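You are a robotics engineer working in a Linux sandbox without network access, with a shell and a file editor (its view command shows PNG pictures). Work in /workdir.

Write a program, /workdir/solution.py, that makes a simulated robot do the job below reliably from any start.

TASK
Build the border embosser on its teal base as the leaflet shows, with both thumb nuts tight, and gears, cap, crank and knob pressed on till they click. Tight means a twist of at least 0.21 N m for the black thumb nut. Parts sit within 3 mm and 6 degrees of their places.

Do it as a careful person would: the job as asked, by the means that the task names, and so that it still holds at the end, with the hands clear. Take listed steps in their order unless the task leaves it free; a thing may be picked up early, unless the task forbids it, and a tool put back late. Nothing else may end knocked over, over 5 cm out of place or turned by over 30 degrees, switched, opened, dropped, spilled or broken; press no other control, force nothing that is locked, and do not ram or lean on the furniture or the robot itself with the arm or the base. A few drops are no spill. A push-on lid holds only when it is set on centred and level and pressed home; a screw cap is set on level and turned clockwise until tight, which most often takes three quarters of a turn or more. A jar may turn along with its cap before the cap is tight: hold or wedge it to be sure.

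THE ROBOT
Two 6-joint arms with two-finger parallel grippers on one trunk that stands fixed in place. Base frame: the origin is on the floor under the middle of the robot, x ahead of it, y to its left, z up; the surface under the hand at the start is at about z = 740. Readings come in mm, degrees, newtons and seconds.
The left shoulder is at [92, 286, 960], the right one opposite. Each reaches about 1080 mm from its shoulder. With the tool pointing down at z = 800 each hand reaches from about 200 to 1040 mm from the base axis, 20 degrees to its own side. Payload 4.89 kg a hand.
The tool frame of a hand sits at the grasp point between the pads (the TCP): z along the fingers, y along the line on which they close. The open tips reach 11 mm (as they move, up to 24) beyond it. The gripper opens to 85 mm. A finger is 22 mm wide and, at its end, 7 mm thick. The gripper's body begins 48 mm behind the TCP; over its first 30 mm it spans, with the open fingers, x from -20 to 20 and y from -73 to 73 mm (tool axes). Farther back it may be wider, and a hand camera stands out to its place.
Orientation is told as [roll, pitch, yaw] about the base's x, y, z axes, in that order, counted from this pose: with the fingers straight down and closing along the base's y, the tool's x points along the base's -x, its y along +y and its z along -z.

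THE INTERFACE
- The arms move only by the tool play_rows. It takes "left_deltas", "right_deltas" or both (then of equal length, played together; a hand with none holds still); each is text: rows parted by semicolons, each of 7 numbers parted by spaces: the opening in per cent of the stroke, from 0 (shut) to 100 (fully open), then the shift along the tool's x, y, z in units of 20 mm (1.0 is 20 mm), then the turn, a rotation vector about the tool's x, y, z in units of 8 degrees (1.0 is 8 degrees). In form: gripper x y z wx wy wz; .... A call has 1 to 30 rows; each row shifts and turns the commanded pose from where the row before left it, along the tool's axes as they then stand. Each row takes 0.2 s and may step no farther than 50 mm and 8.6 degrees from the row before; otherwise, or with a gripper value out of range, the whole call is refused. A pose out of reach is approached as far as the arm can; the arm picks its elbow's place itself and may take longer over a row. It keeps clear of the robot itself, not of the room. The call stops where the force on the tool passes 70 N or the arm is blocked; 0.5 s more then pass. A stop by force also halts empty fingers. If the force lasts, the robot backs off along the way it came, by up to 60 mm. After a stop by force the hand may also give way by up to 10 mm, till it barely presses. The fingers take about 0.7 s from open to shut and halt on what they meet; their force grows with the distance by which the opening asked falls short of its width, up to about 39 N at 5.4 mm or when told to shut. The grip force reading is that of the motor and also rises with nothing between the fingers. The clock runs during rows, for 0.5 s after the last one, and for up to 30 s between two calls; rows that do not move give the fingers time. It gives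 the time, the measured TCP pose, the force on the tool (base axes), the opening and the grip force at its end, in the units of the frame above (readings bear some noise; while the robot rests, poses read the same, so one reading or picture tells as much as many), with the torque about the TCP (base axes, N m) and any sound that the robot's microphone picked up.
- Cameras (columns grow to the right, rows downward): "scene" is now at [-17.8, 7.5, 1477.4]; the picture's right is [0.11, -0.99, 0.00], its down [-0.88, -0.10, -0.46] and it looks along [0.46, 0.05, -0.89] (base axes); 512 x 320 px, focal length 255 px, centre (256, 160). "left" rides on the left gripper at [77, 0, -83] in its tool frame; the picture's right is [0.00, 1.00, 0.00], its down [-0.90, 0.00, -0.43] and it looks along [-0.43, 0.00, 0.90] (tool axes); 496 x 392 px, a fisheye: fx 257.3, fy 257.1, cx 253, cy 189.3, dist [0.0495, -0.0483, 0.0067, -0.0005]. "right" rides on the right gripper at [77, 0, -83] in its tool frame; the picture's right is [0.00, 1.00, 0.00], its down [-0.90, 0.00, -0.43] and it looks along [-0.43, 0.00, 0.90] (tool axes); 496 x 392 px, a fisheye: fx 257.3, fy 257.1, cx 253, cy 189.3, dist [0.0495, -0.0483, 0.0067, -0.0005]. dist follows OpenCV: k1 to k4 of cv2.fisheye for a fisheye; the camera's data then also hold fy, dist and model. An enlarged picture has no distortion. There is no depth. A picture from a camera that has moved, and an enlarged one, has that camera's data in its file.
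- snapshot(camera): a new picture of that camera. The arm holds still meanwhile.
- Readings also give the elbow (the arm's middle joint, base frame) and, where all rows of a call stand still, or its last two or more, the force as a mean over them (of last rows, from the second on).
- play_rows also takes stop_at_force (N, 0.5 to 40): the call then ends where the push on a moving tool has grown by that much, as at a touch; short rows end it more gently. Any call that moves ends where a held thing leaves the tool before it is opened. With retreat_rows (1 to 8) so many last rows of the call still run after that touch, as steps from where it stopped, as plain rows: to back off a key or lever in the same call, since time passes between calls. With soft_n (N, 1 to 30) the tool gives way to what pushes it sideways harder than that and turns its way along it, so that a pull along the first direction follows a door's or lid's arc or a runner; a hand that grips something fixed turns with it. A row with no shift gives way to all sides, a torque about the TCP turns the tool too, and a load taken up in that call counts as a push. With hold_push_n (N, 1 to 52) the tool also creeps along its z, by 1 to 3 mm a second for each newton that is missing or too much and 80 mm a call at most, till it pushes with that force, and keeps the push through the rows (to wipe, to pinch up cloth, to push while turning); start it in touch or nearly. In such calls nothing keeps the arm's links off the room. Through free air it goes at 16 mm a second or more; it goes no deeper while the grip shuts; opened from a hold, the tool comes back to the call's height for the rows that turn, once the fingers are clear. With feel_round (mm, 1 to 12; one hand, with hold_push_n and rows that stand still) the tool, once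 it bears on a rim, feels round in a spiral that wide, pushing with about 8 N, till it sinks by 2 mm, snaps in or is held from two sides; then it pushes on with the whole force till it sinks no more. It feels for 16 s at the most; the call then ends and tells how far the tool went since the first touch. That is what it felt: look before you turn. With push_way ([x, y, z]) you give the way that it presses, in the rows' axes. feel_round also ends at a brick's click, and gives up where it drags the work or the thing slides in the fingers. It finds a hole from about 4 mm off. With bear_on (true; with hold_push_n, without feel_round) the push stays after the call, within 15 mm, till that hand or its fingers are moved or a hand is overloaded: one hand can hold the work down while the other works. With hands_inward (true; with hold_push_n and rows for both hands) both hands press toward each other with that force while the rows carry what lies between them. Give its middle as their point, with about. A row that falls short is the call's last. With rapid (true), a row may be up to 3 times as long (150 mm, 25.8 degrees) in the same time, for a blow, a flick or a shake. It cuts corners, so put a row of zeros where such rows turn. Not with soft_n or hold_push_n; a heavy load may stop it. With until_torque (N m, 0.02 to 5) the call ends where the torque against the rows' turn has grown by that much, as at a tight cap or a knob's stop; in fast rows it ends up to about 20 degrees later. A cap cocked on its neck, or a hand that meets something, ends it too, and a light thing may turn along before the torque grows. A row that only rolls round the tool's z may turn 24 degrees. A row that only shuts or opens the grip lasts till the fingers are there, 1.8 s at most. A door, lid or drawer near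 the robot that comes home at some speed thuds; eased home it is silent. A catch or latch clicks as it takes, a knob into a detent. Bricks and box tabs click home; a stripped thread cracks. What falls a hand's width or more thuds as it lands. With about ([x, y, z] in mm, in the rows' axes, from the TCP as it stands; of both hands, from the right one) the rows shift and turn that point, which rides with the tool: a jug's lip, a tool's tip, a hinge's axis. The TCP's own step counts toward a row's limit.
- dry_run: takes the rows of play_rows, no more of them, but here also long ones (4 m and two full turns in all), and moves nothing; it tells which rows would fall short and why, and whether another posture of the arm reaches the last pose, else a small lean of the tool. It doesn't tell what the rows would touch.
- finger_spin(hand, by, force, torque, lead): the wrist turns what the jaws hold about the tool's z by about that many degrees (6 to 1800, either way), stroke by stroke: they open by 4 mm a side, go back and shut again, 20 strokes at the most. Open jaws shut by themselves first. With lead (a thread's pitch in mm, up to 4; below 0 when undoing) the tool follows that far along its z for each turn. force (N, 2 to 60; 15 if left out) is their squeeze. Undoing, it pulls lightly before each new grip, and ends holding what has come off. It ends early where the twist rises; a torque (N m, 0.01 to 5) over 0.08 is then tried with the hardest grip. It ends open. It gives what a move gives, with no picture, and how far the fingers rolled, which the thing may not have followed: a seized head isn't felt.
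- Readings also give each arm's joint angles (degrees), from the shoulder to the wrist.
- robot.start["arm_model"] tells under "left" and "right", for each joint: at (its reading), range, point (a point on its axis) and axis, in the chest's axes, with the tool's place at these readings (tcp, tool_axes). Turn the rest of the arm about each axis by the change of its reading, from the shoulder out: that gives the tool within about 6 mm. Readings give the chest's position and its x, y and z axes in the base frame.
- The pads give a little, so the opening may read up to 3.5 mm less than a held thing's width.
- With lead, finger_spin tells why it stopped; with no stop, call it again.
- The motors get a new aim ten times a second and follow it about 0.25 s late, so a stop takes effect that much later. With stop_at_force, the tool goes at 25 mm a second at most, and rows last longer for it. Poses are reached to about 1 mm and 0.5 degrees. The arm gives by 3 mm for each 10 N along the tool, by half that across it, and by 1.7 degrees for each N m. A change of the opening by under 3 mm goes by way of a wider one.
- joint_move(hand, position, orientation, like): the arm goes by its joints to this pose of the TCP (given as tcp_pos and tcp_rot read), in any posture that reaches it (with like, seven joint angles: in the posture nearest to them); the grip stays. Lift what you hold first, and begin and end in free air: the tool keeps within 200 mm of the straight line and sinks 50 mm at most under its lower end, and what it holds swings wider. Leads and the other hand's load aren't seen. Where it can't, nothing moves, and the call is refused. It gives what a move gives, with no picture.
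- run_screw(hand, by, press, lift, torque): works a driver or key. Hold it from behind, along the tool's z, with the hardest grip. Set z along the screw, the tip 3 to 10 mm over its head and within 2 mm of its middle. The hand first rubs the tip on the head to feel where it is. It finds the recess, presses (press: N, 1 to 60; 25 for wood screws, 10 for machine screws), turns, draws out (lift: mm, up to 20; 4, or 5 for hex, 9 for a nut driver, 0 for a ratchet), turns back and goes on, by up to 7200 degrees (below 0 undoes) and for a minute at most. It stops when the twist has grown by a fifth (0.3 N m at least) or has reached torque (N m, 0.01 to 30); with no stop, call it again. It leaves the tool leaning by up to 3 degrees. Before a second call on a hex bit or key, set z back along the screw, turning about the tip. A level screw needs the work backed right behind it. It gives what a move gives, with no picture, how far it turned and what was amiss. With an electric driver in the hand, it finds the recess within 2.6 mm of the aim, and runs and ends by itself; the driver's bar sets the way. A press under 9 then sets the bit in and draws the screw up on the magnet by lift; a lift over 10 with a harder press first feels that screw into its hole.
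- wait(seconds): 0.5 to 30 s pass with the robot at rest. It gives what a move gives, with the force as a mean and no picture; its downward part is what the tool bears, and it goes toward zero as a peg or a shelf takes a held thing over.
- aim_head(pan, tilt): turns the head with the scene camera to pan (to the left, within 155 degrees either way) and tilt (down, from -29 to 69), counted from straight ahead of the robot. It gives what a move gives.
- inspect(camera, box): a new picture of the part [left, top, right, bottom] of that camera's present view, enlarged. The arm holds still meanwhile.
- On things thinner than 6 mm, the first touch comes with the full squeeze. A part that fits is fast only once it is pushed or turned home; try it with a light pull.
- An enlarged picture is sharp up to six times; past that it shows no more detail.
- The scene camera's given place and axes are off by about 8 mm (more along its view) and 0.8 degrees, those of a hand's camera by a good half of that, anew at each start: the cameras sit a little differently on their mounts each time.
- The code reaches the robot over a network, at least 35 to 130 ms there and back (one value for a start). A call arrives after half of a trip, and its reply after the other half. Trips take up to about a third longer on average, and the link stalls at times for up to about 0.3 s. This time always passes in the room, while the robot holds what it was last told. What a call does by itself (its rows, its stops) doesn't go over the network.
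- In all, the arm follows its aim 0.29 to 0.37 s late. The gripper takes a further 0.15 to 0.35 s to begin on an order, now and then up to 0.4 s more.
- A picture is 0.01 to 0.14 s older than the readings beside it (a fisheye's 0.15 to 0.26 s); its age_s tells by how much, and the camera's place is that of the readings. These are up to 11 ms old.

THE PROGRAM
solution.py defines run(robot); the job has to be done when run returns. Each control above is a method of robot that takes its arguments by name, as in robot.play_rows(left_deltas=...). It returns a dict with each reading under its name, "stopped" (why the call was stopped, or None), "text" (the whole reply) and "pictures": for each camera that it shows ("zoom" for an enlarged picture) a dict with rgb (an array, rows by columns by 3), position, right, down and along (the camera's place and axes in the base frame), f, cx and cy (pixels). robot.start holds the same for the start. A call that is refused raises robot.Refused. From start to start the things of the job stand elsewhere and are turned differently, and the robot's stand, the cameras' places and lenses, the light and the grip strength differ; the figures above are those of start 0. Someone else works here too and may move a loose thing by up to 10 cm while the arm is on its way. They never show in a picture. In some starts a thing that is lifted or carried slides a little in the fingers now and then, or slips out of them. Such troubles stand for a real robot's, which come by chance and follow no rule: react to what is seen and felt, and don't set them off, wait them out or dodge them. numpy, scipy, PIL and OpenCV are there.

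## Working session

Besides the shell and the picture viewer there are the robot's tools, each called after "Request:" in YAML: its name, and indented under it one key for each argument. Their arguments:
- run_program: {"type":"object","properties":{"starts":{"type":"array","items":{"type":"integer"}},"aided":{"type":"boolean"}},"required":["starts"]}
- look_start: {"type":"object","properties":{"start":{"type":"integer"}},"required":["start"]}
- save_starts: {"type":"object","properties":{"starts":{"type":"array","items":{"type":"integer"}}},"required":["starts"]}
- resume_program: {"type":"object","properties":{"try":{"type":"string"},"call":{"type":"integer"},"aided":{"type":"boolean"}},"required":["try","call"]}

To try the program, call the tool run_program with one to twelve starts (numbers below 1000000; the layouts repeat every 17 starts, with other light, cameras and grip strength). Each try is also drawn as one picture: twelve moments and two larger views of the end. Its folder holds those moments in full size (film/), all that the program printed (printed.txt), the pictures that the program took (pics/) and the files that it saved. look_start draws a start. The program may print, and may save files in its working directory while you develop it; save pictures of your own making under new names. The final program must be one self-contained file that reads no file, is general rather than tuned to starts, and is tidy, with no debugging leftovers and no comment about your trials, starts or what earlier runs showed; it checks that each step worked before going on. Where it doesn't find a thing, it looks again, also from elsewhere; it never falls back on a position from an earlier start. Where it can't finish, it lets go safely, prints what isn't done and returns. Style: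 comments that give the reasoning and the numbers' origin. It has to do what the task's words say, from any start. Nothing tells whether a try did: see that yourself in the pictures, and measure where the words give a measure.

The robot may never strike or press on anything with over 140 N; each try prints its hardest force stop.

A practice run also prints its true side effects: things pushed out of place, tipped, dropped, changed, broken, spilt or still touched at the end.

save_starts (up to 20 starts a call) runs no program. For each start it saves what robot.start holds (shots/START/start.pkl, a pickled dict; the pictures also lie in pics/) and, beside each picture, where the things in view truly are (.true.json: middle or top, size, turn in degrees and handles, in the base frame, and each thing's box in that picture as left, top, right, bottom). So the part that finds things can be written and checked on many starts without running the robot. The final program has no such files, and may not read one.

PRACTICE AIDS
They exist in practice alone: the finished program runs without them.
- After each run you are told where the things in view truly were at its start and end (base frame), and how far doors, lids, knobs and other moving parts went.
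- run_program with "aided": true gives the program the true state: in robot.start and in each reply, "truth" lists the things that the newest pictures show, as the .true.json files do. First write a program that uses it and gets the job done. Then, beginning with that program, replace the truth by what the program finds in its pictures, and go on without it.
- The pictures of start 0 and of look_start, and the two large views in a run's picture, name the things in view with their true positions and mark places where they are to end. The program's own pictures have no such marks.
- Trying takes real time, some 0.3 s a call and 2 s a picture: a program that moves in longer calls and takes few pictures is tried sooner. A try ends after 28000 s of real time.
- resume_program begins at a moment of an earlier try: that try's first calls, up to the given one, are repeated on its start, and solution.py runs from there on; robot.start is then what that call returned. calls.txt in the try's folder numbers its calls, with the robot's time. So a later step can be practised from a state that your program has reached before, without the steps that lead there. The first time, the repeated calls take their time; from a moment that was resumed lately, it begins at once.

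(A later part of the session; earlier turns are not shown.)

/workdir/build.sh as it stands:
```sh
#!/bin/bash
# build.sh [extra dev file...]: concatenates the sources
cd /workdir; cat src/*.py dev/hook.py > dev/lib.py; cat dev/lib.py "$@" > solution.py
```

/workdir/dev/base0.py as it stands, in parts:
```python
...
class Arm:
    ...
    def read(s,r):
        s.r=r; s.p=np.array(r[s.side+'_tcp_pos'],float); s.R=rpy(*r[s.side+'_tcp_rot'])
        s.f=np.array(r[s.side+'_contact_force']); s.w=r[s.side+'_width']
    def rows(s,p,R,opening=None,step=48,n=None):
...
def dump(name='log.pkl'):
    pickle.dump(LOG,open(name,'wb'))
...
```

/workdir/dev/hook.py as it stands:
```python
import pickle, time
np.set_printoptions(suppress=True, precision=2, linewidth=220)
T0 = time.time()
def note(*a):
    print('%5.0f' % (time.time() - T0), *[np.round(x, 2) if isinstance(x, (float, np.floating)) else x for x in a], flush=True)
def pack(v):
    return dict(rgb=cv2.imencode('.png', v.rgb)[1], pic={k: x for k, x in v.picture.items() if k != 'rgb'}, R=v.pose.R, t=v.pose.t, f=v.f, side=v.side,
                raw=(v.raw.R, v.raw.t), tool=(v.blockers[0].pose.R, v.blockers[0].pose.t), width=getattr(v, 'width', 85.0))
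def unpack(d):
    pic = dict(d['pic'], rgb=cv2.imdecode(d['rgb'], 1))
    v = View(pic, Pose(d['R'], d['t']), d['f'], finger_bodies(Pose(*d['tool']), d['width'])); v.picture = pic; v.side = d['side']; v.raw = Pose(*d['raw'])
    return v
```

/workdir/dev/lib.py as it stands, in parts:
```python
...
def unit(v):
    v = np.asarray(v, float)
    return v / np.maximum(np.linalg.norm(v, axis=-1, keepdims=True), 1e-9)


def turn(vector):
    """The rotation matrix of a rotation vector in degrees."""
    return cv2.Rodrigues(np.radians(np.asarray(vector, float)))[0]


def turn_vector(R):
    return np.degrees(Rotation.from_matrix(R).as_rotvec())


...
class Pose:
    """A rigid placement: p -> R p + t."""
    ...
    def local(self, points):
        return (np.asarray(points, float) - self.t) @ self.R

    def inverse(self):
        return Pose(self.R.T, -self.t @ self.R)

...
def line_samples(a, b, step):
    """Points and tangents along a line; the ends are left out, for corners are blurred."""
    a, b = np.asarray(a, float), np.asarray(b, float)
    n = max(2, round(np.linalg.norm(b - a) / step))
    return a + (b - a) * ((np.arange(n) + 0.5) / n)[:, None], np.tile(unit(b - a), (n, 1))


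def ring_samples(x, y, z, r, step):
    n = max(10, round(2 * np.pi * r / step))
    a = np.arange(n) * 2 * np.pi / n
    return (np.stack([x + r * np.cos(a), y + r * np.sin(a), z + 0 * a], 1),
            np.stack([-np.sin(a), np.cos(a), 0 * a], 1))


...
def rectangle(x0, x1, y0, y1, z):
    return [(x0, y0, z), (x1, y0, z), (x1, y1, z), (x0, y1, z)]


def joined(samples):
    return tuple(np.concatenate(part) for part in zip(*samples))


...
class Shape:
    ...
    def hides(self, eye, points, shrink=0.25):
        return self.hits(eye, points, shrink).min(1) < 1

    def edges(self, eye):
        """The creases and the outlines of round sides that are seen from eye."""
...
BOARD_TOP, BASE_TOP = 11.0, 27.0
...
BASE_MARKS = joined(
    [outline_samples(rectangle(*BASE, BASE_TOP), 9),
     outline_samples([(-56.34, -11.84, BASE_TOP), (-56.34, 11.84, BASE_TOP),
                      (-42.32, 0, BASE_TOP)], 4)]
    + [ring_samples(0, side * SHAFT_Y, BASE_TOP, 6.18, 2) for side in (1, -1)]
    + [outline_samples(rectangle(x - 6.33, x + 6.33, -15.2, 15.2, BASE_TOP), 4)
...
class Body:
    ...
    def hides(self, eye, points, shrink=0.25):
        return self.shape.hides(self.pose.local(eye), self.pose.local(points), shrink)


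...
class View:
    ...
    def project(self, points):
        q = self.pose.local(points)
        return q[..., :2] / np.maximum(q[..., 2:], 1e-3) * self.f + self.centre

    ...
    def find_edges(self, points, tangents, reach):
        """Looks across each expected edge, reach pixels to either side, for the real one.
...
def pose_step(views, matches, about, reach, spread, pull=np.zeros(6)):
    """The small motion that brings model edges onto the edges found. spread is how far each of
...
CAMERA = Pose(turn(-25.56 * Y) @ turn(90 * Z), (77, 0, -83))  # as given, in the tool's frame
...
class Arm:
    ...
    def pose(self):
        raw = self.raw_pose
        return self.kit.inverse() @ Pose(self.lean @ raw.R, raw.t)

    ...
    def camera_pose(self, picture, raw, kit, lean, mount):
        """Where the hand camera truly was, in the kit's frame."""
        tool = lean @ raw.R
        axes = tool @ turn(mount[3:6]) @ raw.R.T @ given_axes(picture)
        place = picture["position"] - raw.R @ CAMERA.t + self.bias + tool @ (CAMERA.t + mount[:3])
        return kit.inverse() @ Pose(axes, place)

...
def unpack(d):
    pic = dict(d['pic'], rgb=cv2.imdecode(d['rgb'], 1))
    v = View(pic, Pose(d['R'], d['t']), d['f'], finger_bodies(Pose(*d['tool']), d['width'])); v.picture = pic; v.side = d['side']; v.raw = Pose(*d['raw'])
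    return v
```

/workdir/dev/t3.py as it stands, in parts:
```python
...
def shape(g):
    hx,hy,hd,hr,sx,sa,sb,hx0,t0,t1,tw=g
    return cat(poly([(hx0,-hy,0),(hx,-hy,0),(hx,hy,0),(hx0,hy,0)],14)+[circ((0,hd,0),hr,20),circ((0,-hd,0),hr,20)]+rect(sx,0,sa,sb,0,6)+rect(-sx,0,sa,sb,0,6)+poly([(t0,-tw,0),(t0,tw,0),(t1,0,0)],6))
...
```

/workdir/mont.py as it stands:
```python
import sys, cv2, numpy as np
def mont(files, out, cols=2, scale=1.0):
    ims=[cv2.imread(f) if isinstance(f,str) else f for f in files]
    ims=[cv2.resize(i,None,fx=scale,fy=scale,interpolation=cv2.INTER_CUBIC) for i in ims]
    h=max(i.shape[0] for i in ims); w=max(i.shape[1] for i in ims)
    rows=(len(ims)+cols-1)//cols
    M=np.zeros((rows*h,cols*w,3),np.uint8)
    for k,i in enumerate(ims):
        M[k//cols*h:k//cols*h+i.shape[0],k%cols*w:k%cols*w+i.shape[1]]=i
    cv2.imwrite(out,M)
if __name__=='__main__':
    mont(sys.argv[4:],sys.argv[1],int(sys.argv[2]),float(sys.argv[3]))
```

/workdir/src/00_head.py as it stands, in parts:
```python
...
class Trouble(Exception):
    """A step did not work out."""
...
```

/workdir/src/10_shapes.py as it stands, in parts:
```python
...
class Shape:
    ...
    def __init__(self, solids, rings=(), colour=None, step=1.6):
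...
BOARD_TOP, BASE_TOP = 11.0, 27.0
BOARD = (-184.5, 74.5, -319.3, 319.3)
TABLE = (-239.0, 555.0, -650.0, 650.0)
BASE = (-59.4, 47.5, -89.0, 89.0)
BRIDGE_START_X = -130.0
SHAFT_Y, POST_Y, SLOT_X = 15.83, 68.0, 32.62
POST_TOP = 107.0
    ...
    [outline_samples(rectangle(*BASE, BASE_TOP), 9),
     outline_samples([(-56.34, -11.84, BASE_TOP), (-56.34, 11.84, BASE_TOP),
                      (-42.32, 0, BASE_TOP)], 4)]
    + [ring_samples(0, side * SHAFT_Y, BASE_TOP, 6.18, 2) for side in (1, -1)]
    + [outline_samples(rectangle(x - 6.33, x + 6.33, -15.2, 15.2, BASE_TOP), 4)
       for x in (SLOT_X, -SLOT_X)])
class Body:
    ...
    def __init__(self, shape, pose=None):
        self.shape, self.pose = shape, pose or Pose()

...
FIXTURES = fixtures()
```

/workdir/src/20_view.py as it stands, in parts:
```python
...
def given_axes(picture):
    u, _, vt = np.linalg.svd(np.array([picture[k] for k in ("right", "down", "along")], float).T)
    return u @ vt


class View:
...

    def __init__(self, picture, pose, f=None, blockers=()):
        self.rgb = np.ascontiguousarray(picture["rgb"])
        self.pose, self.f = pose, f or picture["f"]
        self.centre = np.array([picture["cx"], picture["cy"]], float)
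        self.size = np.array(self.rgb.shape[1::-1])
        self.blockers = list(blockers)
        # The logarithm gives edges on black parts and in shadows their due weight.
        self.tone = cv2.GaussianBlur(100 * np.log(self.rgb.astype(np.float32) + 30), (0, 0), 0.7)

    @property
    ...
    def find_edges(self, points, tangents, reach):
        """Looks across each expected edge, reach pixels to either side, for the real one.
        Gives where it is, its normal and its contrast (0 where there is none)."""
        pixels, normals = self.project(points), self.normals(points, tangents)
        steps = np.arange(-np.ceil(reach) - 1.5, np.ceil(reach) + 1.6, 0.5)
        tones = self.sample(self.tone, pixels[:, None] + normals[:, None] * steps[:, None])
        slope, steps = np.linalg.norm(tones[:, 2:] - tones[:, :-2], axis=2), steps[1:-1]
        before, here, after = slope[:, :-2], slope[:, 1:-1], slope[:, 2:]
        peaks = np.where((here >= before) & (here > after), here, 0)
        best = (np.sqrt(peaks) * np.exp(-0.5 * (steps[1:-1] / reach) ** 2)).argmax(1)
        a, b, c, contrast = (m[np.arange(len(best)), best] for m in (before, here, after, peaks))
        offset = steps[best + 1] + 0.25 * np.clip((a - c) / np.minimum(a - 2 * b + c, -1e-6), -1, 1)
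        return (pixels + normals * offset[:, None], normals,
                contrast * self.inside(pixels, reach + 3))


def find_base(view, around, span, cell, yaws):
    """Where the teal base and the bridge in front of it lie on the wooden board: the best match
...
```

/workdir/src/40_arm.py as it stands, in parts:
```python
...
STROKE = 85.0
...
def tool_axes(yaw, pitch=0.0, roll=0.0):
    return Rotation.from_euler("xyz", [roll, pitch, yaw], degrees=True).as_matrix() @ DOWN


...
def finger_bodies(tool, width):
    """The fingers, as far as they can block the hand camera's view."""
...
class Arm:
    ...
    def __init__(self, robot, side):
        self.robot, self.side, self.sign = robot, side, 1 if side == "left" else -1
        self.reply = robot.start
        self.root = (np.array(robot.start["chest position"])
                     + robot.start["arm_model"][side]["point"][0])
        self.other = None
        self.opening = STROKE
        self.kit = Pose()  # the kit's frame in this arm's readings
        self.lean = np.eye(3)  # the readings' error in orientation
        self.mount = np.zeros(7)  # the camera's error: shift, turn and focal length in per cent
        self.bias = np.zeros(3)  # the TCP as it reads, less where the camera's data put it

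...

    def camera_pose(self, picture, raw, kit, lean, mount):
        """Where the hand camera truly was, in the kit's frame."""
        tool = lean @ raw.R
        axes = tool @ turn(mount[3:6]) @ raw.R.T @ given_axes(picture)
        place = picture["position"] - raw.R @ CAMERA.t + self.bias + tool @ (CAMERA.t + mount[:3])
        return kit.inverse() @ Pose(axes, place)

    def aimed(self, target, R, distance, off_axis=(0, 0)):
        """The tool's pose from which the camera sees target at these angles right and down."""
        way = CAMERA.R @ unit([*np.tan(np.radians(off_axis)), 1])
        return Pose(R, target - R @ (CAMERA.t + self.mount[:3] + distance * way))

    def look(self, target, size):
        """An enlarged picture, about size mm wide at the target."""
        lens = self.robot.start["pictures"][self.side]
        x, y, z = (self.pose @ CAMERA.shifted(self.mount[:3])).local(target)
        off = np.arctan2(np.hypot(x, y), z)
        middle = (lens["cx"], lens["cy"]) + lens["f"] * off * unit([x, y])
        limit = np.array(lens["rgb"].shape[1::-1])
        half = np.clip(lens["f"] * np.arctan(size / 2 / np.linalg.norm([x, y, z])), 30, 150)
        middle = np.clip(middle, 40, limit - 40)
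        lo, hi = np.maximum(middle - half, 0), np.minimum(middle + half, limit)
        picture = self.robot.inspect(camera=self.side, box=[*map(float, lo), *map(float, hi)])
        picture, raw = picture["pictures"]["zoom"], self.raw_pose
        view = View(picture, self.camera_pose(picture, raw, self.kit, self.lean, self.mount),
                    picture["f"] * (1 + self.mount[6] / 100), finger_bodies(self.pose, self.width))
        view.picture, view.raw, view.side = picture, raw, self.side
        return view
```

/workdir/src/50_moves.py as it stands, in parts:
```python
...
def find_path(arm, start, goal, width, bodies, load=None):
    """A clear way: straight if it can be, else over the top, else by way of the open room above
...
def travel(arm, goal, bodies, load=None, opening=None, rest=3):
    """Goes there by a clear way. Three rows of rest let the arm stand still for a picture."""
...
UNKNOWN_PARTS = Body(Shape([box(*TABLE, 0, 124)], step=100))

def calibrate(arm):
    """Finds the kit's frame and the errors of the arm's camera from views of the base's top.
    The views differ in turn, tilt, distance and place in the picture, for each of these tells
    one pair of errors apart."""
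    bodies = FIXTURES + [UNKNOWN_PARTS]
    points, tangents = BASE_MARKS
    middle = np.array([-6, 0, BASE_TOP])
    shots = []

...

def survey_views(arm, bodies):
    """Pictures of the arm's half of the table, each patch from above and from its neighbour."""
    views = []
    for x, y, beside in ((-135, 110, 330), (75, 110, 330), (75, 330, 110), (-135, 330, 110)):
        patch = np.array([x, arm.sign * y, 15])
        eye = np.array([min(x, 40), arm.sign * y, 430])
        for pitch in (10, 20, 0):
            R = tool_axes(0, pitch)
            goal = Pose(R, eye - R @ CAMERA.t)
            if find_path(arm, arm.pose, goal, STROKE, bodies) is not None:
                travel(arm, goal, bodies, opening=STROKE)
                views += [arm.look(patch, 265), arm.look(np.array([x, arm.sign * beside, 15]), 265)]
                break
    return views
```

```bash
cd /workdir; for d in runs/*_start{18,19,2?}; do echo $d; grep -a calibr $d/printed.txt; done
```

```text
runs/009_start18
   21 calibrated left 7 0.38 [527.23 -19.76 740.26   0.02  -0.11  -0.27   0.04  -3.79  -3.85   8.38  -0.02   0.08  -0.06  -1.93]
   58 calibrated right 7 0.35 [526.43 -19.55 740.32  -0.02  -0.01  -0.06   0.02  -2.06   1.36   9.23  -0.35   0.18  -0.33  -1.41]
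runs/009_start19
   20 calibrated left 7 0.41 [526.93 -20.25 740.42   0.01  -0.06  -0.17  -0.04  -3.72   4.37   4.76  -0.33   0.04  -0.78  -2.  ]
   57 calibrated right 7 0.38 [526.7  -19.52 739.79   0.     0.13  -0.08  -0.05  -0.71   2.69   5.81  -0.17   0.4   -0.02  -1.49]
runs/009_start20
   24 calibrated left 7 0.39 [476.88  79.88 740.51   0.02  -0.17  -0.15   0.28   1.07  -0.08   1.47   0.19   0.03   0.33  -1.59]
   69 calibrated right 7 0.43 [477.17  80.65 740.54  -0.02   0.08  -0.21   0.18  -6.33   5.18  10.04  -0.04   0.14   0.13  -2.19]
runs/009_start21
    out['calib'][arm.side] = [pack(v) for v in calibrate(arm)]
  File "solution.py", line 802, in calibrate
    raise Trouble(f"the {arm.side} camera could not be calibrated on the base")
<run_path>.Trouble: the left camera could not be calibrated on the base
runs/009_start22
   25 calibrated left 7 0.44 [426.82 -20.35 740.5    0.08  -0.12  -0.04   0.08   0.79  -0.44   8.14  -0.28  -0.52  -0.75  -1.61]
    out['calib'][arm.side] = [pack(v) for v in calibrate(arm)]
  File "solution.py", line 802, in calibrate
    raise Trouble(f"the {arm.side} camera could not be calibrated on the base")
<run_path>.Trouble: the right camera could not be calibrated on the base
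runs/009_start23
   24 calibrated left 7 0.35 [476.84 -70.45 741.28   0.02  -0.2   -0.09  -0.12  -1.43  -3.6   -0.51   0.41   0.1   -0.2   -1.78]
   69 calibrated right 7 0.48 [477.18 -69.49 740.85   0.     0.06  -0.14  -0.03  -6.48   1.85  10.4   -0.05   0.22   0.12  -1.81]
runs/009_start24
   25 calibrated left 5 0.38 [477.12  30.41 740.91   0.04  -0.    -0.1   -0.02  -9.28  -2.83  12.35   0.44   0.11  -0.18  -2.31]
   80 calibrated right 7 0.36 [476.91  30.82 739.94   0.08   0.17  -0.03  -0.03   4.24   1.46  -2.    -0.02   0.03   0.03  -1.6 ]
runs/009_start25
   27 calibrated left 7 0.37 [527.09  79.99 740.76  -0.03  -0.02  -0.03   0.     1.58  -1.57  10.51  -0.22   0.36   0.14  -1.8 ]
   80 calibrated right 7 0.35 [527.05  80.3  740.65  -0.03   0.13  -0.03   0.02  -3.41   1.32   8.77   0.34   0.24  -0.2   -1.61]
runs/009_start26
   24 calibrated left 7 0.48 [526.67 -20.01 740.46  -0.01  -0.07  -0.03   0.08  -3.36  -0.74   3.72  -0.21   0.24  -0.36  -1.62]
   70 calibrated right 7 0.49 [526.72 -19.38 740.61   0.     0.09  -0.08   0.02  -1.26   2.85  -1.33   0.65   0.1    0.21  -1.89]
runs/009_start27
   17 calibrated left 4 0.26 [777.3   30.15 737.34   0.11  -0.05   0.02   0.1    8.44   0.96  -3.73   0.68  -0.07  -0.71   0.32]
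    out['calib'][arm.side] = [pack(v) for v in calibrate(arm)]
  File "solution.py", line 802, in calibrate
    raise Trouble(f"the {arm.side} camera could not be calibrated on the base")
<run_path>.Trouble: the right camera could not be calibrated on the base
runs/009_start28
   21 calibrated left 7 0.47 [427.18 -70.38 739.77   0.01  -0.04  -0.06   0.15   0.62   4.08   5.32   0.04   0.44   0.08  -1.63]
   63 calibrated right 7 0.41 [427.03 -69.51 740.76   0.01   0.22  -0.07  -0.    -4.79  -1.42   5.8   -0.01   0.35  -0.6   -1.72]
runs/009_start29
   26 calibrated left 7 0.55 [426.79  79.96 739.4   -0.03  -0.06  -0.03   0.02  -0.25   0.42   5.87  -0.26  -0.14   0.09  -1.63]
   81 calibrated right 7 0.39 [426.84  80.37 740.12  -0.02   0.09  -0.07   0.01  -0.25   3.    -0.26   0.59  -0.33  -0.18  -1.58]
```

```bash
cd /workdir
cat > dev/t6.py <<'E'
import sys,glob; sys.path[:0]=['/workdir','/workdir/dev']
from lib import *
points,tangents=BASE_MARKS; middle=np.array([-6,0,BASE_TOP])
class A: pass
def shots_of(D,side):
    out=[]
    for d in D['calib'][side]:
        v=unpack(d); seen=~v.blockers[0].hides(v.eye,points)
        for reach in (4,3,2):
            e=v.find_edges(points,tangents,reach); e[2][~seen]=0
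            st=pose_step([v],[(points,*e)],middle,reach,np.r_[[20]*3,[5]*3]); v.pose=st.inverse()@v.pose
        miss=((v.project(points)-e[0])*e[1]).sum(1)[e[2]>4]
        out.append((v,e,np.median(abs(miss))))
    return out
def solve(D,side,shots,extra):
    a=A(); kR,kt,lean,mount,a.bias=D[side]
    x0=np.r_[kt,Pose(kR).yaw,turn_vector(lean),mount,np.zeros(4)]
    spread=np.r_[20,20,10,3,.2,.2,.2,8,8,10,.7,.7,.7,1.0,np.array(extra)+1e-4]
    prior=np.r_[x0[:4],np.zeros(14)]
    def errors(x,split=False):
        kit=Pose(turn(x[3]*Z),x[:3]); rows=[(x-prior)/spread]
        for v,(found,normals,c),_ in shots:
            pic=v.picture
            al=CAMERA.R.T@v.raw.R.T@np.array(pic['along']); ax=np.cross(Z,al); th=np.degrees(np.arcsin(np.linalg.norm(ax)))
            p=Arm.camera_pose(a,pic,v.raw,kit,turn(x[4:7]),x[7:14])
            axw=kit.R.T@v.raw.R@CAMERA.R@unit(ax)
            v.pose=Pose(turn(axw*th*x[14]/100)@p.R,p.t); v.f=pic['f']*(1+x[13]/100)
            P=points*[1+x[15]/100,1+x[15]/100,1]
            px=v.project(P); px=v.centre+(px-v.centre)*(1+x[16]*(((px-v.centre)/v.f)**2).sum(1,keepdims=True))
            rows.append(0.4*((px-found)*normals).sum(1)[c>4])
        return rows[1:] if split else np.concatenate(rows)
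    fit=least_squares(errors,x0,loss='soft_l1',f_scale=.4,x_scale=spread)
    return fit.x,[round(float(np.median(abs(r)))/.4,2) for r in errors(fit.x,True)]
for r in ['008_start17','009_start18','009_start26','009_start29']:
    D=pickle.load(open(f'runs/{r}/data.pkl','rb'))
    for side in ('left','right'):
        sh=shots_of(D,side); print(r,side,'own',[round(s[2],2) for s in sh],[round(s[0].picture['f']) for s in sh])
        for extra in ([0,0,0,0],[3,0,0,0],[0,2,0,0],[3,2,.3,0]):
            x,m=solve(D,side,sh,extra); print('  ',x[[2,4,5,6,7,8,9,10,11,12,13,14,15,16]],m)
E
python3 dev/t6.py
```

```text
008_start17 left own [np.float64(0.11), np.float64(0.16), np.float64(0.13), np.float64(0.13), np.float64(0.13), np.float64(0.1), np.float64(0.17)] [505, 628, 598, 623, 502, 642, 613]
   [741.02  -0.16  -0.14   0.02  -2.86  -4.12   8.66  -0.15  -0.62   0.47  -1.64  -0.     0.    -0.  ] [0.42, 0.54, 0.18, 0.42, 0.17, 0.35, 0.29]
   [741.02  -0.16  -0.14   0.02  -2.86  -4.12   8.66  -0.15  -0.62   0.47  -1.64  -0.1    0.    -0.  ] [0.42, 0.54, 0.18, 0.42, 0.17, 0.35, 0.29]
   [740.53  -0.03  -0.16   0.03  -0.63  -3.43   4.34  -0.01  -0.64   0.48  -0.33   0.     0.9    0.  ] [0.15, 0.17, 0.15, 0.18, 0.22, 0.17, 0.16]
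   [740.53  -0.03  -0.16   0.03  -0.64  -3.43   4.34  -0.01  -0.64   0.48  -0.34   0.07   0.9    0.  ] [0.15, 0.17, 0.15, 0.18, 0.22, 0.17, 0.16]
008_start17 right own [np.float64(0.09), np.float64(0.1), np.float64(0.14), np.float64(0.1), np.float64(0.13), np.float64(0.08), np.float64(0.1)] [508, 629, 595, 628, 503, 645, 612]
   [740.02   0.07   0.12   0.03   3.76   0.48   2.16   0.1   -0.47  -0.2   -1.33  -0.     0.    -0.  ] [0.4, 0.51, 0.18, 0.54, 0.26, 0.51, 0.34]
   [740.02   0.07   0.12   0.03   3.76   0.48   2.15   0.1   -0.47  -0.2   -1.33  -0.33   0.    -0.  ] [0.4, 0.51, 0.18, 0.54, 0.26, 0.51, 0.34]
   [739.78  -0.03   0.06   0.05   5.71  -0.02  -3.01   0.    -0.41  -0.19   0.06   0.     1.03  -0.  ] [0.24, 0.11, 0.17, 0.13, 0.18, 0.22, 0.15]
   [739.78  -0.03   0.06   0.05   5.72  -0.03  -3.     0.    -0.41  -0.19   0.07   0.07   1.03  -0.  ] [0.24, 0.1, 0.17, 0.13, 0.18, 0.21, 0.15]
009_start18 left own [np.float64(0.06), np.float64(0.15), np.float64(0.14), np.float64(0.11), np.float64(0.16), np.float64(0.1), np.float64(0.16)] [510, 621, 604, 622, 504, 643, 611]
   [740.28  -0.11  -0.27   0.04  -3.85  -3.86   8.41  -0.02   0.09  -0.07  -1.95  -0.     0.    -0.  ] [0.45, 0.47, 0.25, 0.43, 0.18, 0.47, 0.27]
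   [740.28  -0.11  -0.27   0.04  -3.85  -3.86   8.41  -0.02   0.09  -0.07  -1.95  -0.11   0.    -0.  ] [0.45, 0.47, 0.25, 0.43, 0.18, 0.47, 0.27]
   [739.8    0.02  -0.26   0.05  -1.03  -3.15   2.83   0.11   0.05  -0.06  -0.28   0.     1.03  -0.  ] [0.26, 0.18, 0.16, 0.18, 0.21, 0.21, 0.19]
   [739.75   0.03  -0.26   0.05  -0.87  -3.12   2.84   0.12   0.03  -0.06  -0.19   0.     1.03  -0.  ] [0.24, 0.18, 0.14, 0.16, 0.24, 0.19, 0.17]
009_start18 right own [np.float64(0.07), np.float64(0.1), np.float64(0.12), np.float64(0.13), np.float64(0.17), np.float64(0.1), np.float64(0.11)] [512, 620, 600, 633, 493, 649, 612]
   [740.31  -0.02  -0.06   0.03  -2.06   1.34   9.24  -0.35   0.18  -0.33  -1.41  -0.     0.    -0.  ] [0.37, 0.41, 0.23, 0.54, 0.19, 0.5, 0.31]
   [740.31  -0.02  -0.06   0.03  -2.06   1.33   9.24  -0.35   0.18  -0.33  -1.41  -0.27   0.    -0.  ] [0.37, 0.41, 0.23, 0.54, 0.19, 0.5, 0.31]
   [739.97  -0.14  -0.09   0.03  -0.05   0.71   4.47  -0.47   0.2   -0.33  -0.07  -0.     0.95  -0.  ] [0.12, 0.11, 0.19, 0.16, 0.13, 0.16, 0.15]
   [739.95  -0.14  -0.09   0.03  -0.     0.69   4.49  -0.48   0.19  -0.33  -0.04  -0.15   0.95  -0.  ] [0.13, 0.12, 0.19, 0.16, 0.13, 0.16, 0.16]
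009_start26 left own [np.float64(0.33), np.float64(0.27), np.float64(0.46), np.float64(0.31), np.float64(0.29), np.float64(0.29), np.float64(0.27)] [508, 616, 605, 627, 503, 642, 610]
   [740.46  -0.08  -0.04   0.08  -3.4   -0.77   3.73  -0.21   0.24  -0.36  -1.63   0.     0.    -0.  ] [0.6, 0.58, 0.52, 0.57, 0.33, 0.5, 0.4]
   [740.46  -0.08  -0.04   0.08  -3.4   -0.77   3.73  -0.21   0.24  -0.36  -1.63   0.07   0.    -0.  ] [0.6, 0.58, 0.52, 0.57, 0.33, 0.5, 0.4]
   [740.07   0.03  -0.04   0.09  -1.19  -0.24  -0.88  -0.11   0.22  -0.36  -0.3    0.     0.92   0.  ] [0.34, 0.36, 0.45, 0.34, 0.3, 0.32, 0.26]
   [740.08   0.03  -0.04   0.09  -1.22  -0.25  -0.88  -0.11   0.23  -0.36  -0.32   0.     0.92   0.  ] [0.34, 0.36, 0.45, 0.35, 0.3, 0.32, 0.26]
009_start26 right own [np.float64(0.3), np.float64(0.28), np.float64(0.48), np.float64(0.31), np.float64(0.33), np.float64(0.32), np.float64(0.28)] [506, 631, 594, 621, 500, 640, 611]
   [740.62   0.09  -0.09   0.01  -1.29   2.83  -1.31   0.65   0.11   0.2   -1.9   -0.     0.    -0.  ] [0.65, 0.64, 0.53, 0.54, 0.37, 0.54, 0.41]
   [740.62   0.09  -0.09   0.01  -1.3    2.83  -1.31   0.65   0.11   0.2   -1.9   -0.37   0.    -0.  ] [0.65, 0.64, 0.53, 0.53, 0.37, 0.54, 0.41]
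   [740.2   -0.01  -0.1    0.03   1.     2.41  -6.48   0.55   0.11   0.21  -0.43   0.     1.     0.  ] [0.36, 0.43, 0.43, 0.38, 0.3, 0.3, 0.32]
   [740.21  -0.01  -0.1    0.03   0.97   2.42  -6.48   0.55   0.12   0.21  -0.46   0.09   1.     0.  ] [0.35, 0.41, 0.43, 0.38, 0.3, 0.31, 0.31]
009_start29 left own [np.float64(0.34), np.float64(0.3), np.float64(0.48), np.float64(0.25), np.float64(0.34), np.float64(0.31), np.float64(0.28)] [507, 629, 604, 609, 507, 642, 611]
   [739.4   -0.06  -0.03   0.02  -0.26   0.42   5.89  -0.26  -0.14   0.09  -1.63   0.     0.    -0.  ] [0.57, 0.59, 0.55, 0.65, 0.4, 0.59, 0.51]
   [739.4   -0.06  -0.03   0.02  -0.26   0.42   5.89  -0.26  -0.14   0.1   -1.63   0.17   0.    -0.  ] [0.57, 0.59, 0.55, 0.65, 0.4, 0.59, 0.51]
   [739.13   0.04  -0.04   0.04   2.12   1.     0.15  -0.15  -0.11   0.11  -0.07  -0.     1.11  -0.  ] [0.33, 0.32, 0.57, 0.34, 0.31, 0.36, 0.3]
   [739.13   0.04  -0.04   0.04   2.14   1.     0.16  -0.15  -0.12   0.11  -0.06  -0.08   1.11  -0.  ] [0.33, 0.31, 0.57, 0.35, 0.3, 0.36, 0.29]
009_start29 right own [np.float64(0.2), np.float64(0.24), np.float64(0.28), np.float64(0.2), np.float64(0.2), np.float64(0.15), np.float64(0.2)] [512, 631, 598, 619, 504, 640, 612]
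   [740.14   0.1   -0.07   0.01  -0.24   3.02  -0.24   0.59  -0.34  -0.18  -1.59  -0.     0.    -0.  ] [0.48, 0.48, 0.33, 0.56, 0.27, 0.32, 0.33]
   [740.14   0.1   -0.07   0.01  -0.25   3.02  -0.25   0.59  -0.33  -0.18  -1.59  -0.61   0.    -0.  ] [0.48, 0.48, 0.33, 0.55, 0.27, 0.32, 0.33]
   [739.82  -0.03  -0.09   0.01   1.94   2.36  -5.27   0.46  -0.32  -0.18  -0.17  -0.     0.97  -0.  ] [0.24, 0.27, 0.27, 0.2, 0.17, 0.14, 0.18]
   [739.81  -0.03  -0.09   0.01   1.97   2.35  -5.26   0.46  -0.32  -0.18  -0.15  -0.07   0.97  -0.  ] [0.24, 0.27, 0.27, 0.21, 0.18, 0.14, 0.17]
```

```bash
cd /workdir && python3 - <<'E'
import re
p='src/20_view.py'; s=open(p).read()
s=s.replace('''        # The logarithm gives edges on black parts and in shadows their due weight.
        self.tone = cv2.GaussianBlur(100 * np.log(self.rgb.astype(np.float32) + 30), (0, 0), 0.7)
''','''        self.tone = cv2.GaussianBlur(self.rgb.astype(np.float32), (0, 0), 0.7)
''')
s=s.replace('''        slope, steps = np.linalg.norm(tones[:, 2:] - tones[:, :-2], axis=2), steps[1:-1]
        before, here, after = slope[:, :-2], slope[:, 1:-1], slope[:, 2:]
        peaks = np.where((here >= before) & (here > after), here, 0)
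''','''        change, steps = tones[:, 2:] - tones[:, :-2], steps[1:-1]
        slope = np.linalg.norm(change, axis=2)
        before, here, after = slope[:, :-2], slope[:, 1:-1], slope[:, 2:]
        # Contrast counts in per cent of the tone, so that black parts have their due weight.
        contrast = 100 * np.linalg.norm(change[:, 1:-1] / (tones[:, 2:-2] + 30), axis=2)
        peaks = np.where((here >= before) & (here > after), contrast, 0)
''')
open(p,'w').write(s)
E
./build.sh
cat > dev/geo.py <<'E'
"""dev: load runs, refit calibration, fit shape parameters"""
import sys,glob,os; sys.path[:0]=['/workdir','/workdir/dev']
from lib import *
from mont import mont
def draw(v,bodies,scale=2,col=(0,0,255),crop=None):
    im=cv2.resize(v.rgb[...,::-1],None,fx=scale,fy=scale,interpolation=cv2.INTER_CUBIC)
    for b in bodies:
        p,t=b.shape.edges(b.pose.local(v.eye)); q=(v.project(b.pose(p))+.5)*scale-.5
        for x,y in q:
            if 0<=x<im.shape[1]-1 and 0<=y<im.shape[0]-1: im[int(y+.5),int(x+.5)]=col
    if crop is not None:
        c,h=crop; c=(v.project(c)*scale).astype(int); im=cv2.copyMakeBorder(im,h,h,h,h,cv2.BORDER_CONSTANT); c=np.clip(c,0,im.shape[0]-2*h-1); im=im[c[1]:c[1]+2*h,c[0]:c[0]+2*h]
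    return im
E
cat > dev/t7.py <<'E'
from geo import *
# joint fit of the base marks: per-view calibration model + shared geometry
def marks(g):
    x0,x1,hy,tx0,tx1,tw,sy,hr,sx,sw,sl=g
    def O(c,n): return joined([line_samples(a,b,np.linalg.norm(np.subtract(a,b))/k) for a,b,k in zip(c,c[1:]+c[:1],n)])
    return joined([O(rectangle(x0,x1,-hy,hy,27),(12,20,12,20)),O([(tx0,-tw,27),(tx0,tw,27),(tx1,0,27)],(6,5,5))]+[ring_samples(0,s*sy,27,hr,2*np.pi*hr/20) for s in (1,-1)]+[O(rectangle(x-sw,x+sw,-sl,sl,27),(3,8,3,8)) for x in (sx,-sx)])
g=np.array([-59.4,47.5,89,-56.34,-42.32,11.84,15.83,6.18,32.62,6.33,15.2])*1.01
middle=np.array([-6,0,27.])
class A: pass
for r in ['008_start17','009_start18','009_start26','009_start29','009_start23']:
  D=pickle.load(open(f'runs/{r}/data.pkl','rb'))
  for side in ('left','right'):
    points,tangents=marks(g); shots=[]
    for d in D['calib'][side]:
        v=unpack(d); seen=~v.blockers[0].hides(v.eye,points)
        for reach in (4,3,2):
            e=v.find_edges(points,tangents,reach); e[2][~seen]=0
            st=pose_step([v],[(points,*e)],middle,reach,np.r_[[20]*3,[5]*3]); v.pose=st.inverse()@v.pose
        shots.append((v,e))
    a=A(); kR,kt,lean,mount,a.bias=D[side]
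    x0=np.r_[kt,Pose(kR).yaw,turn_vector(lean),mount,g]
    spread=np.r_[20,20,10,3,.2,.2,.2,8,8,10,.7,.7,.7,1.0,[1]*11]; prior=np.r_[x0[:4],np.zeros(10),g]
    def errors(x):
        kit=Pose(turn(x[3]*Z),x[:3]); rows=[(x-prior)/spread]; P=marks(x[14:])[0]
        for v,(found,normals,c) in shots:
            v.pose=Arm.camera_pose(a,v.picture,v.raw,kit,turn(x[4:7]),x[7:14]); v.f=v.picture['f']*(1+x[13]/100)
            rows.append(0.4*((v.project(P)-found)*normals).sum(1)[c>4])
        return np.concatenate(rows)
    fit=least_squares(errors,x0,loss='soft_l1',f_scale=.2,x_scale=spread); x=fit.x
    print(r[-2:],side[0],x[:3]-a.bias,x[[3,4,5,6,13]],x[14:],round(np.median(abs(fit.fun[25:]))/.4,2))
E
PYTHONPATH=dev python3 dev/t7.py
```

```text
Traceback (most recent call last):
  File "/workdir/dev/t7.py", line 1, in <module>
    from geo import *
  File "/workdir/dev/geo.py", line 3, in <module>
    from lib import *
  File "/workdir/dev/lib.py", line 10, in <module>
    import cv2
ModuleNotFoundError: No module named 'cv2'
```

```bash
cd /workdir && python3 dev/t7.py
```

```text
17 l [427.22  81.17 741.13] [ 0.04 -0.02 -0.18  0.03 -0.27] [-59.89  47.98  89.83 -56.89 -42.83  12.01  15.98   6.26  32.93   6.43  15.39] 0.15
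17 r [427.3   80.52 739.12] [ 0.01 -0.04  0.07  0.05  0.14] [-59.98  48.02  89.93 -57.03 -42.88  12.03  15.99   6.3   32.97   6.44  15.41] 0.16
18 l [527.76 -19.86 740.13] [ 0.02  0.02 -0.29  0.05 -0.25] [-59.93  48.02  89.94 -56.95 -42.92  11.94  15.99   6.31  32.97   6.45  15.43] 0.2
18 r [526.3  -20.13 739.36] [-0.01 -0.15 -0.1   0.04 -0.03] [-59.9   47.99  89.86 -56.96 -42.85  11.97  15.98   6.3   32.94   6.44  15.41] 0.14
26 l [526.96 -20.27 740.32] [ 0.01  0.03 -0.03  0.1  -0.18] [-59.99  47.92  89.88 -56.98 -42.73  12.18  15.98   6.1   32.93   6.3   15.26] 0.14
26 r [526.43 -19.75 739.66] [ 0.01  0.01 -0.11  0.03 -0.35] [-60.    47.96  89.93 -57.01 -42.72  12.2   16.     6.11  32.95   6.3   15.29] 0.16
29 l [426.29  80.22 739.46] [-0.03  0.04 -0.03  0.04 -0.01] [-60.11  48.03  89.99 -57.05 -42.75  12.21  16.     6.1   32.99   6.29  15.28] 0.15
29 r [427.08  80.49 739.22] [-0.02 -0.03 -0.1  -0.   -0.11] [-59.96  47.99  89.88 -56.96 -42.82  12.06  15.99   6.2   32.97   6.38  15.35] 0.14
23 l [476.91 -69.33 741.33] [ 0.03 -0.09 -0.1  -0.11 -0.24] [-59.92  47.89  89.88 -56.93 -42.84  12.    15.99   6.24  32.94   6.41  15.39] 0.19
23 r [478.12 -69.83 739.72] [ 0.01 -0.06 -0.16 -0.03 -0.16] [-60.03  48.01  89.95 -57.06 -42.79  12.18  16.     6.15  32.98   6.34  15.32] 0.17
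```

```bash
cd /workdir && python3 - <<'E'
p='src/10_shapes.py'; s=open(p).read()
s=s.replace('BOARD = (-184.5, 74.5, -319.3, 319.3)','BOARD = (-186.0, 75.0, -322.0, 322.0)')
s=s.replace('BASE = (-59.4, 47.5, -89.0, 89.0)','BASE = (-60.0, 48.0, -90.0, 90.0)')
s=s.replace('15.83, 68.0, 32.62','16.0, 68.0, 33.0')
s=s.replace('''[(-56.34, -11.84, BASE_TOP), (-56.34, 11.84, BASE_TOP),
                      (-42.32, 0, BASE_TOP)], 4)]''','''[(-57, -12.1, BASE_TOP), (-57, 12.1, BASE_TOP), (-42.8, 0, BASE_TOP)], 4)]''')
s=s.replace('BASE_TOP, 6.18, 2)','BASE_TOP, 6.2, 2)').replace('x - 6.33, x + 6.33, -15.2, 15.2','x - 6.37, x + 6.37, -15.37, 15.37')
open(p,'w').write(s)
p='src/20_view.py'; s=open(p).read()
s=s.replace('def __init__(self, picture, pose, f=None, blockers=()):','def __init__(self, picture, pose, blockers=()):').replace('pose, f or picture["f"]','pose, picture["f"]')
open(p,'w').write(s)
p='src/40_arm.py'; s=open(p).read()
s=s.replace("np.zeros(7)  # the camera's error: shift, turn and focal length in per cent","np.zeros(6)  # the error of the camera's mount: shift and turn")
s=s.replace('mount[3:6]','mount[3:]').replace('''                    picture["f"] * (1 + self.mount[6] / 100), finger_bodies(self.pose, self.width))''','''                    finger_bodies(self.pose, self.width))''')
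s=s.replace('view.picture, view.raw, view.side = picture, raw, self.side','view.picture, view.raw, view.side, view.width = picture, raw, self.side, self.width')
open(p,'w').write(s)
p='src/50_moves.py'; s=open(p).read()
a=s.index('def calibrate(arm):'); b=s.index('def survey_views')
s=s[:a]+'''def match_marks(view):
    """Moves the view's camera till the base's marks fit. Gives their edges, if most are found."""
    points, tangents = BASE_MARKS
    hidden = view.blockers[0].hides(view.eye, points)
    for reach in (10, 7, 5, 3, 2):
        found, normals, contrast = view.find_edges(points, tangents, reach)
        contrast[hidden] = 0
        step = pose_step([view], [(points, found, normals, contrast)], BASE_TOP * Z, reach,
                         np.r_[[20] * 3, [5] * 3])
        view.pose = step.inverse() @ view.pose
    miss = abs(((view.project(points) - found) * normals).sum(1))
    use = (miss < 1) & (contrast > 4)
    return (points[use], found[use], normals[use]) if use.mean() > 0.6 else None


def solve_calibration(arm, shots):
    """Sets the arm's kit frame and errors to what fits all shots. Gives the typical miss (px)."""
    arm.bias = np.mean([v.raw.t + v.raw.R @ CAMERA.t - v.picture["position"] for v, _ in shots], 0)
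    # The unknowns and their spreads: the kit's place and yaw, the readings' lean, the mount.
    prior = np.r_[arm.kit.t, arm.kit.yaw, np.zeros(9)]
    spread = np.array([20, 20, 10, 3, 0.15, 0.15, 0.15, 5, 5, 6, 0.5, 0.5, 0.5])

    def errors(x):
        arm.kit, arm.lean, arm.mount = Pose(turn(x[3] * Z), x[:3]), turn(x[4:7]), x[7:]
        rows = [(x - prior) / spread]
        for view, (points, found, normals) in shots:
            view.pose = arm.camera_pose(view.picture, view.raw)
            # The points of one view share its pose's noise, so each counts for little.
            rows.append(0.5 * ((view.project(points) - found) * normals).sum(1))
        return np.concatenate(rows)

    fit = least_squares(errors, prior, loss="soft_l1", f_scale=0.5, x_scale=spread)
    return np.median(abs(errors(fit.x)[len(prior):])) / 0.5


def calibrate(arm):
    """Finds the kit's frame and the errors of the arm's camera from views of the base's top.
    The views differ in turn, tilt, distance and place in the picture, for each of these tells
    one pair of errors apart. Where one is out of reach, the tool leans farther forward."""
    bodies = FIXTURES + [UNKNOWN_PARTS]
    middle, inward, shots = np.array([-6, 0, BASE_TOP]), -arm.sign, []
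    for yaw, pitch, distance, off_axis in (
            (0, 15, 380, (0, -10)), (0, 0, 400, (30 * inward, -10)), (0, -25, 285, (0, -8)),
            (0, 0, 400, (-30 * inward, -10)), (85 * inward, 0, 245, (0, -10)),
            (150 * inward, 10, 300, (0, -8)), (-80 * inward, 0, 300, (0, -15))):
        for forward, share in ((0, 1), (10, 0.9), (20, 0.9), (30, 0.9), (40, 0.9)):
            goal = arm.aimed(middle, turn(-forward * Y) @ tool_axes(yaw, pitch),
                             max(share * distance, 245), off_axis)
            if find_path(arm, arm.pose, goal, STROKE, bodies) is not None:
                break
        else:
            continue
        travel(arm, goal, bodies, opening=STROKE)
        view = arm.look(middle, 215 if shots else 330)
        if not shots:
            shift, match = find_base(view, middle, 200, 2, range(-6, 7, 2))
            if match < 0.4:
                continue
            view.pose = shift.inverse() @ view.pose
        edges = match_marks(view)
        if edges:
            shots.append((view, edges))
            miss = solve_calibration(arm, shots)
    # A good calibration fits to 0.2 px.
    if len(shots) < 4 or miss > 0.5:
        raise Trouble(f"the {arm.side} camera could not be calibrated on the base")
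    note("calibrated", arm.side, len(shots), miss, arm.kit.t, turn_vector(arm.lean), arm.mount)
    return [view for view, _ in shots]


'''+s[b:]
open(p,'w').write(s)
p='src/40_arm.py'; s=open(p).read()
a=s.index('    def camera_pose'); b=s.index('    def aimed')
s=s[:a]+'''    def camera_pose(self, picture, raw):
        """Where the hand camera truly was, in the kit's frame."""
        tool = self.lean @ raw.R
        axes = tool @ turn(self.mount[3:]) @ raw.R.T @ given_axes(picture)
        tcp = picture["position"] - raw.R @ CAMERA.t + self.bias
        return self.kit.inverse() @ Pose(axes, tcp + tool @ (CAMERA.t + self.mount[:3]))

'''+s[b:]
s=s.replace('''self.camera_pose(picture, raw, self.kit, self.lean, self.mount),
                    finger''','''self.camera_pose(picture, raw), finger''')
open(p,'w').write(s)
p='dev/hook.py'; s=open(p).read()
s=s.replace("Pose(d['R'], d['t']), d['f'], finger","Pose(d['R'], d['t']), finger").replace("v.raw = Pose(*d['raw'])","v.raw = Pose(*d['raw']); v.width = d['width']")
open(p,'w').write(s)
E
./build.sh dev/collect.py
cat > dev/recal.py <<'E'
from geo import *
os.makedirs('data',exist_ok=True)
for r in sys.argv[1:]:
    D=pickle.load(open(f'{r}/data.pkl','rb')); n=r.split('start')[1]
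    if 'right' not in D: continue
    for side in ('left','right'):
        a=Arm.__new__(Arm); kR,kt,_,_,_=D[side]; a.kit=Pose(kR,kt)
        shots=[(v,match_marks(v)) for v in map(unpack,D['calib'][side])]
        m=solve_calibration(a,[s for s in shots if s[1]]); print(n,side[0],len([s for s in shots if s[1]]),round(m,2),a.kit.t,round(a.kit.yaw,2),turn_vector(a.lean),a.mount)
        D[side]=(a.kit.R,a.kit.t,a.lean,a.mount,a.bias)
        for d in D['calib'][side]+D['survey']+[x for t,vs in D['close'] for x in vs]:
            if d['side']==side:
                raw=Pose(*d['raw']); p=a.camera_pose(d['pic'],raw); d['R'],d['t']=p.R,p.t
                tool=a.kit.inverse()@Pose(a.lean@raw.R,raw.t); d['tool']=(tool.R,tool.t)
    pickle.dump(D,open(f'data/{n}.pkl','wb'))
E
python3 dev/recal.py runs/008_start17 runs/009_start*
```

```text
17 l 7 0.17 [427.32  80.33 740.39] 0.03 [-0.02 -0.15  0.03] [-0.25 -3.37  3.26 -0.   -0.62  0.48]
17 r 7 0.2 [426.57  80.32 739.76] 0.02 [-0.02  0.06  0.05] [ 5.57 -0.   -2.88  0.01 -0.39 -0.19]
18 l 7 0.23 [527.29 -19.32 739.68] 0.02 [ 0.01 -0.24  0.05] [-0.68 -3.22  2.12  0.1   0.05 -0.06]
18 r 7 0.18 [526.71 -19.94 739.88] -0.01 [-0.13 -0.09  0.03] [ 0.06  0.78  4.2  -0.46  0.21 -0.33]
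19 l 7 0.16 [526.89 -19.74 740.02] 0.02 [ 0.08 -0.12 -0.02] [-0.87  4.98 -1.99 -0.2   0.08 -0.77]
19 r 7 0.12 [526.88 -19.88 739.27] 0.01 [ 0.03 -0.09 -0.05] [ 1.71  2.16  0.69 -0.27  0.39 -0.03]
20 l 7 0.13 [477.13  80.34 740.03] 0.03 [-0.04 -0.17  0.27] [ 3.42  0.6  -4.02  0.32  0.07  0.31]
20 r 7 0.16 [477.32  80.26 739.95] -0.02 [-0.04 -0.21  0.18] [-3.23  4.54  2.87 -0.17  0.18  0.12]
23 l 7 0.19 [477.   -69.95 740.75] 0.03 [-0.06 -0.09 -0.1 ] [ 1.34 -2.87 -6.48  0.55  0.1  -0.19]
23 r 7 0.19 [477.31 -69.86 740.29] 0.01 [-0.04 -0.13 -0.02] [-3.85  1.4   4.37 -0.14  0.25  0.13]
24 l 5 0.12 [477.24  30.11 739.75] 0.03 [ 0.   -0.04 -0.02] [-4.92 -3.12  5.81  0.44 -0.07 -0.18]
24 r 7 0.17 [477.04  30.4  739.44] 0.08 [ 0.04 -0.02 -0.02] [ 6.84  0.72 -7.44 -0.17  0.02  0.04]
25 l 7 0.14 [527.25  80.44 740.3 ] -0.03 [ 0.1  -0.03  0.01] [ 4.2  -0.95  4.4  -0.1   0.39  0.14]
25 r 7 0.17 [527.14  79.97 740.21] -0.03 [ 0.03 -0.02  0.02] [-0.99  0.86  3.13  0.25  0.26 -0.2 ]
26 l 7 0.18 [526.85 -19.58 739.91] 0.01 [ 0.05 -0.03  0.08] [-0.8  -0.22 -1.74 -0.1   0.24 -0.36]
26 r 7 0.19 [526.88 -19.7  740.09] 0.01 [-0.01 -0.08  0.03] [ 1.36  2.43 -7.69  0.55  0.15  0.22]
28 l 7 0.19 [427.39 -69.92 739.37] 0.01 [ 0.09 -0.07  0.17] [ 2.98  4.79 -0.39  0.17  0.48  0.1 ]
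28 r 7 0.16 [427.2  -70.12 740.34] 0.01 [ 0.06 -0.07 -0.  ] [-2.07 -2.37 -0.01 -0.19  0.34 -0.61]
29 l 7 0.2 [426.96  80.25 739.06] -0.03 [ 0.03 -0.03  0.04] [ 2.13  0.91  0.15 -0.17 -0.1   0.12]
29 r 7 0.15 [427.03  79.96 739.69] -0.02 [-0.03 -0.08 -0.  ] [ 2.11  2.37 -5.76  0.46 -0.3  -0.19]
```

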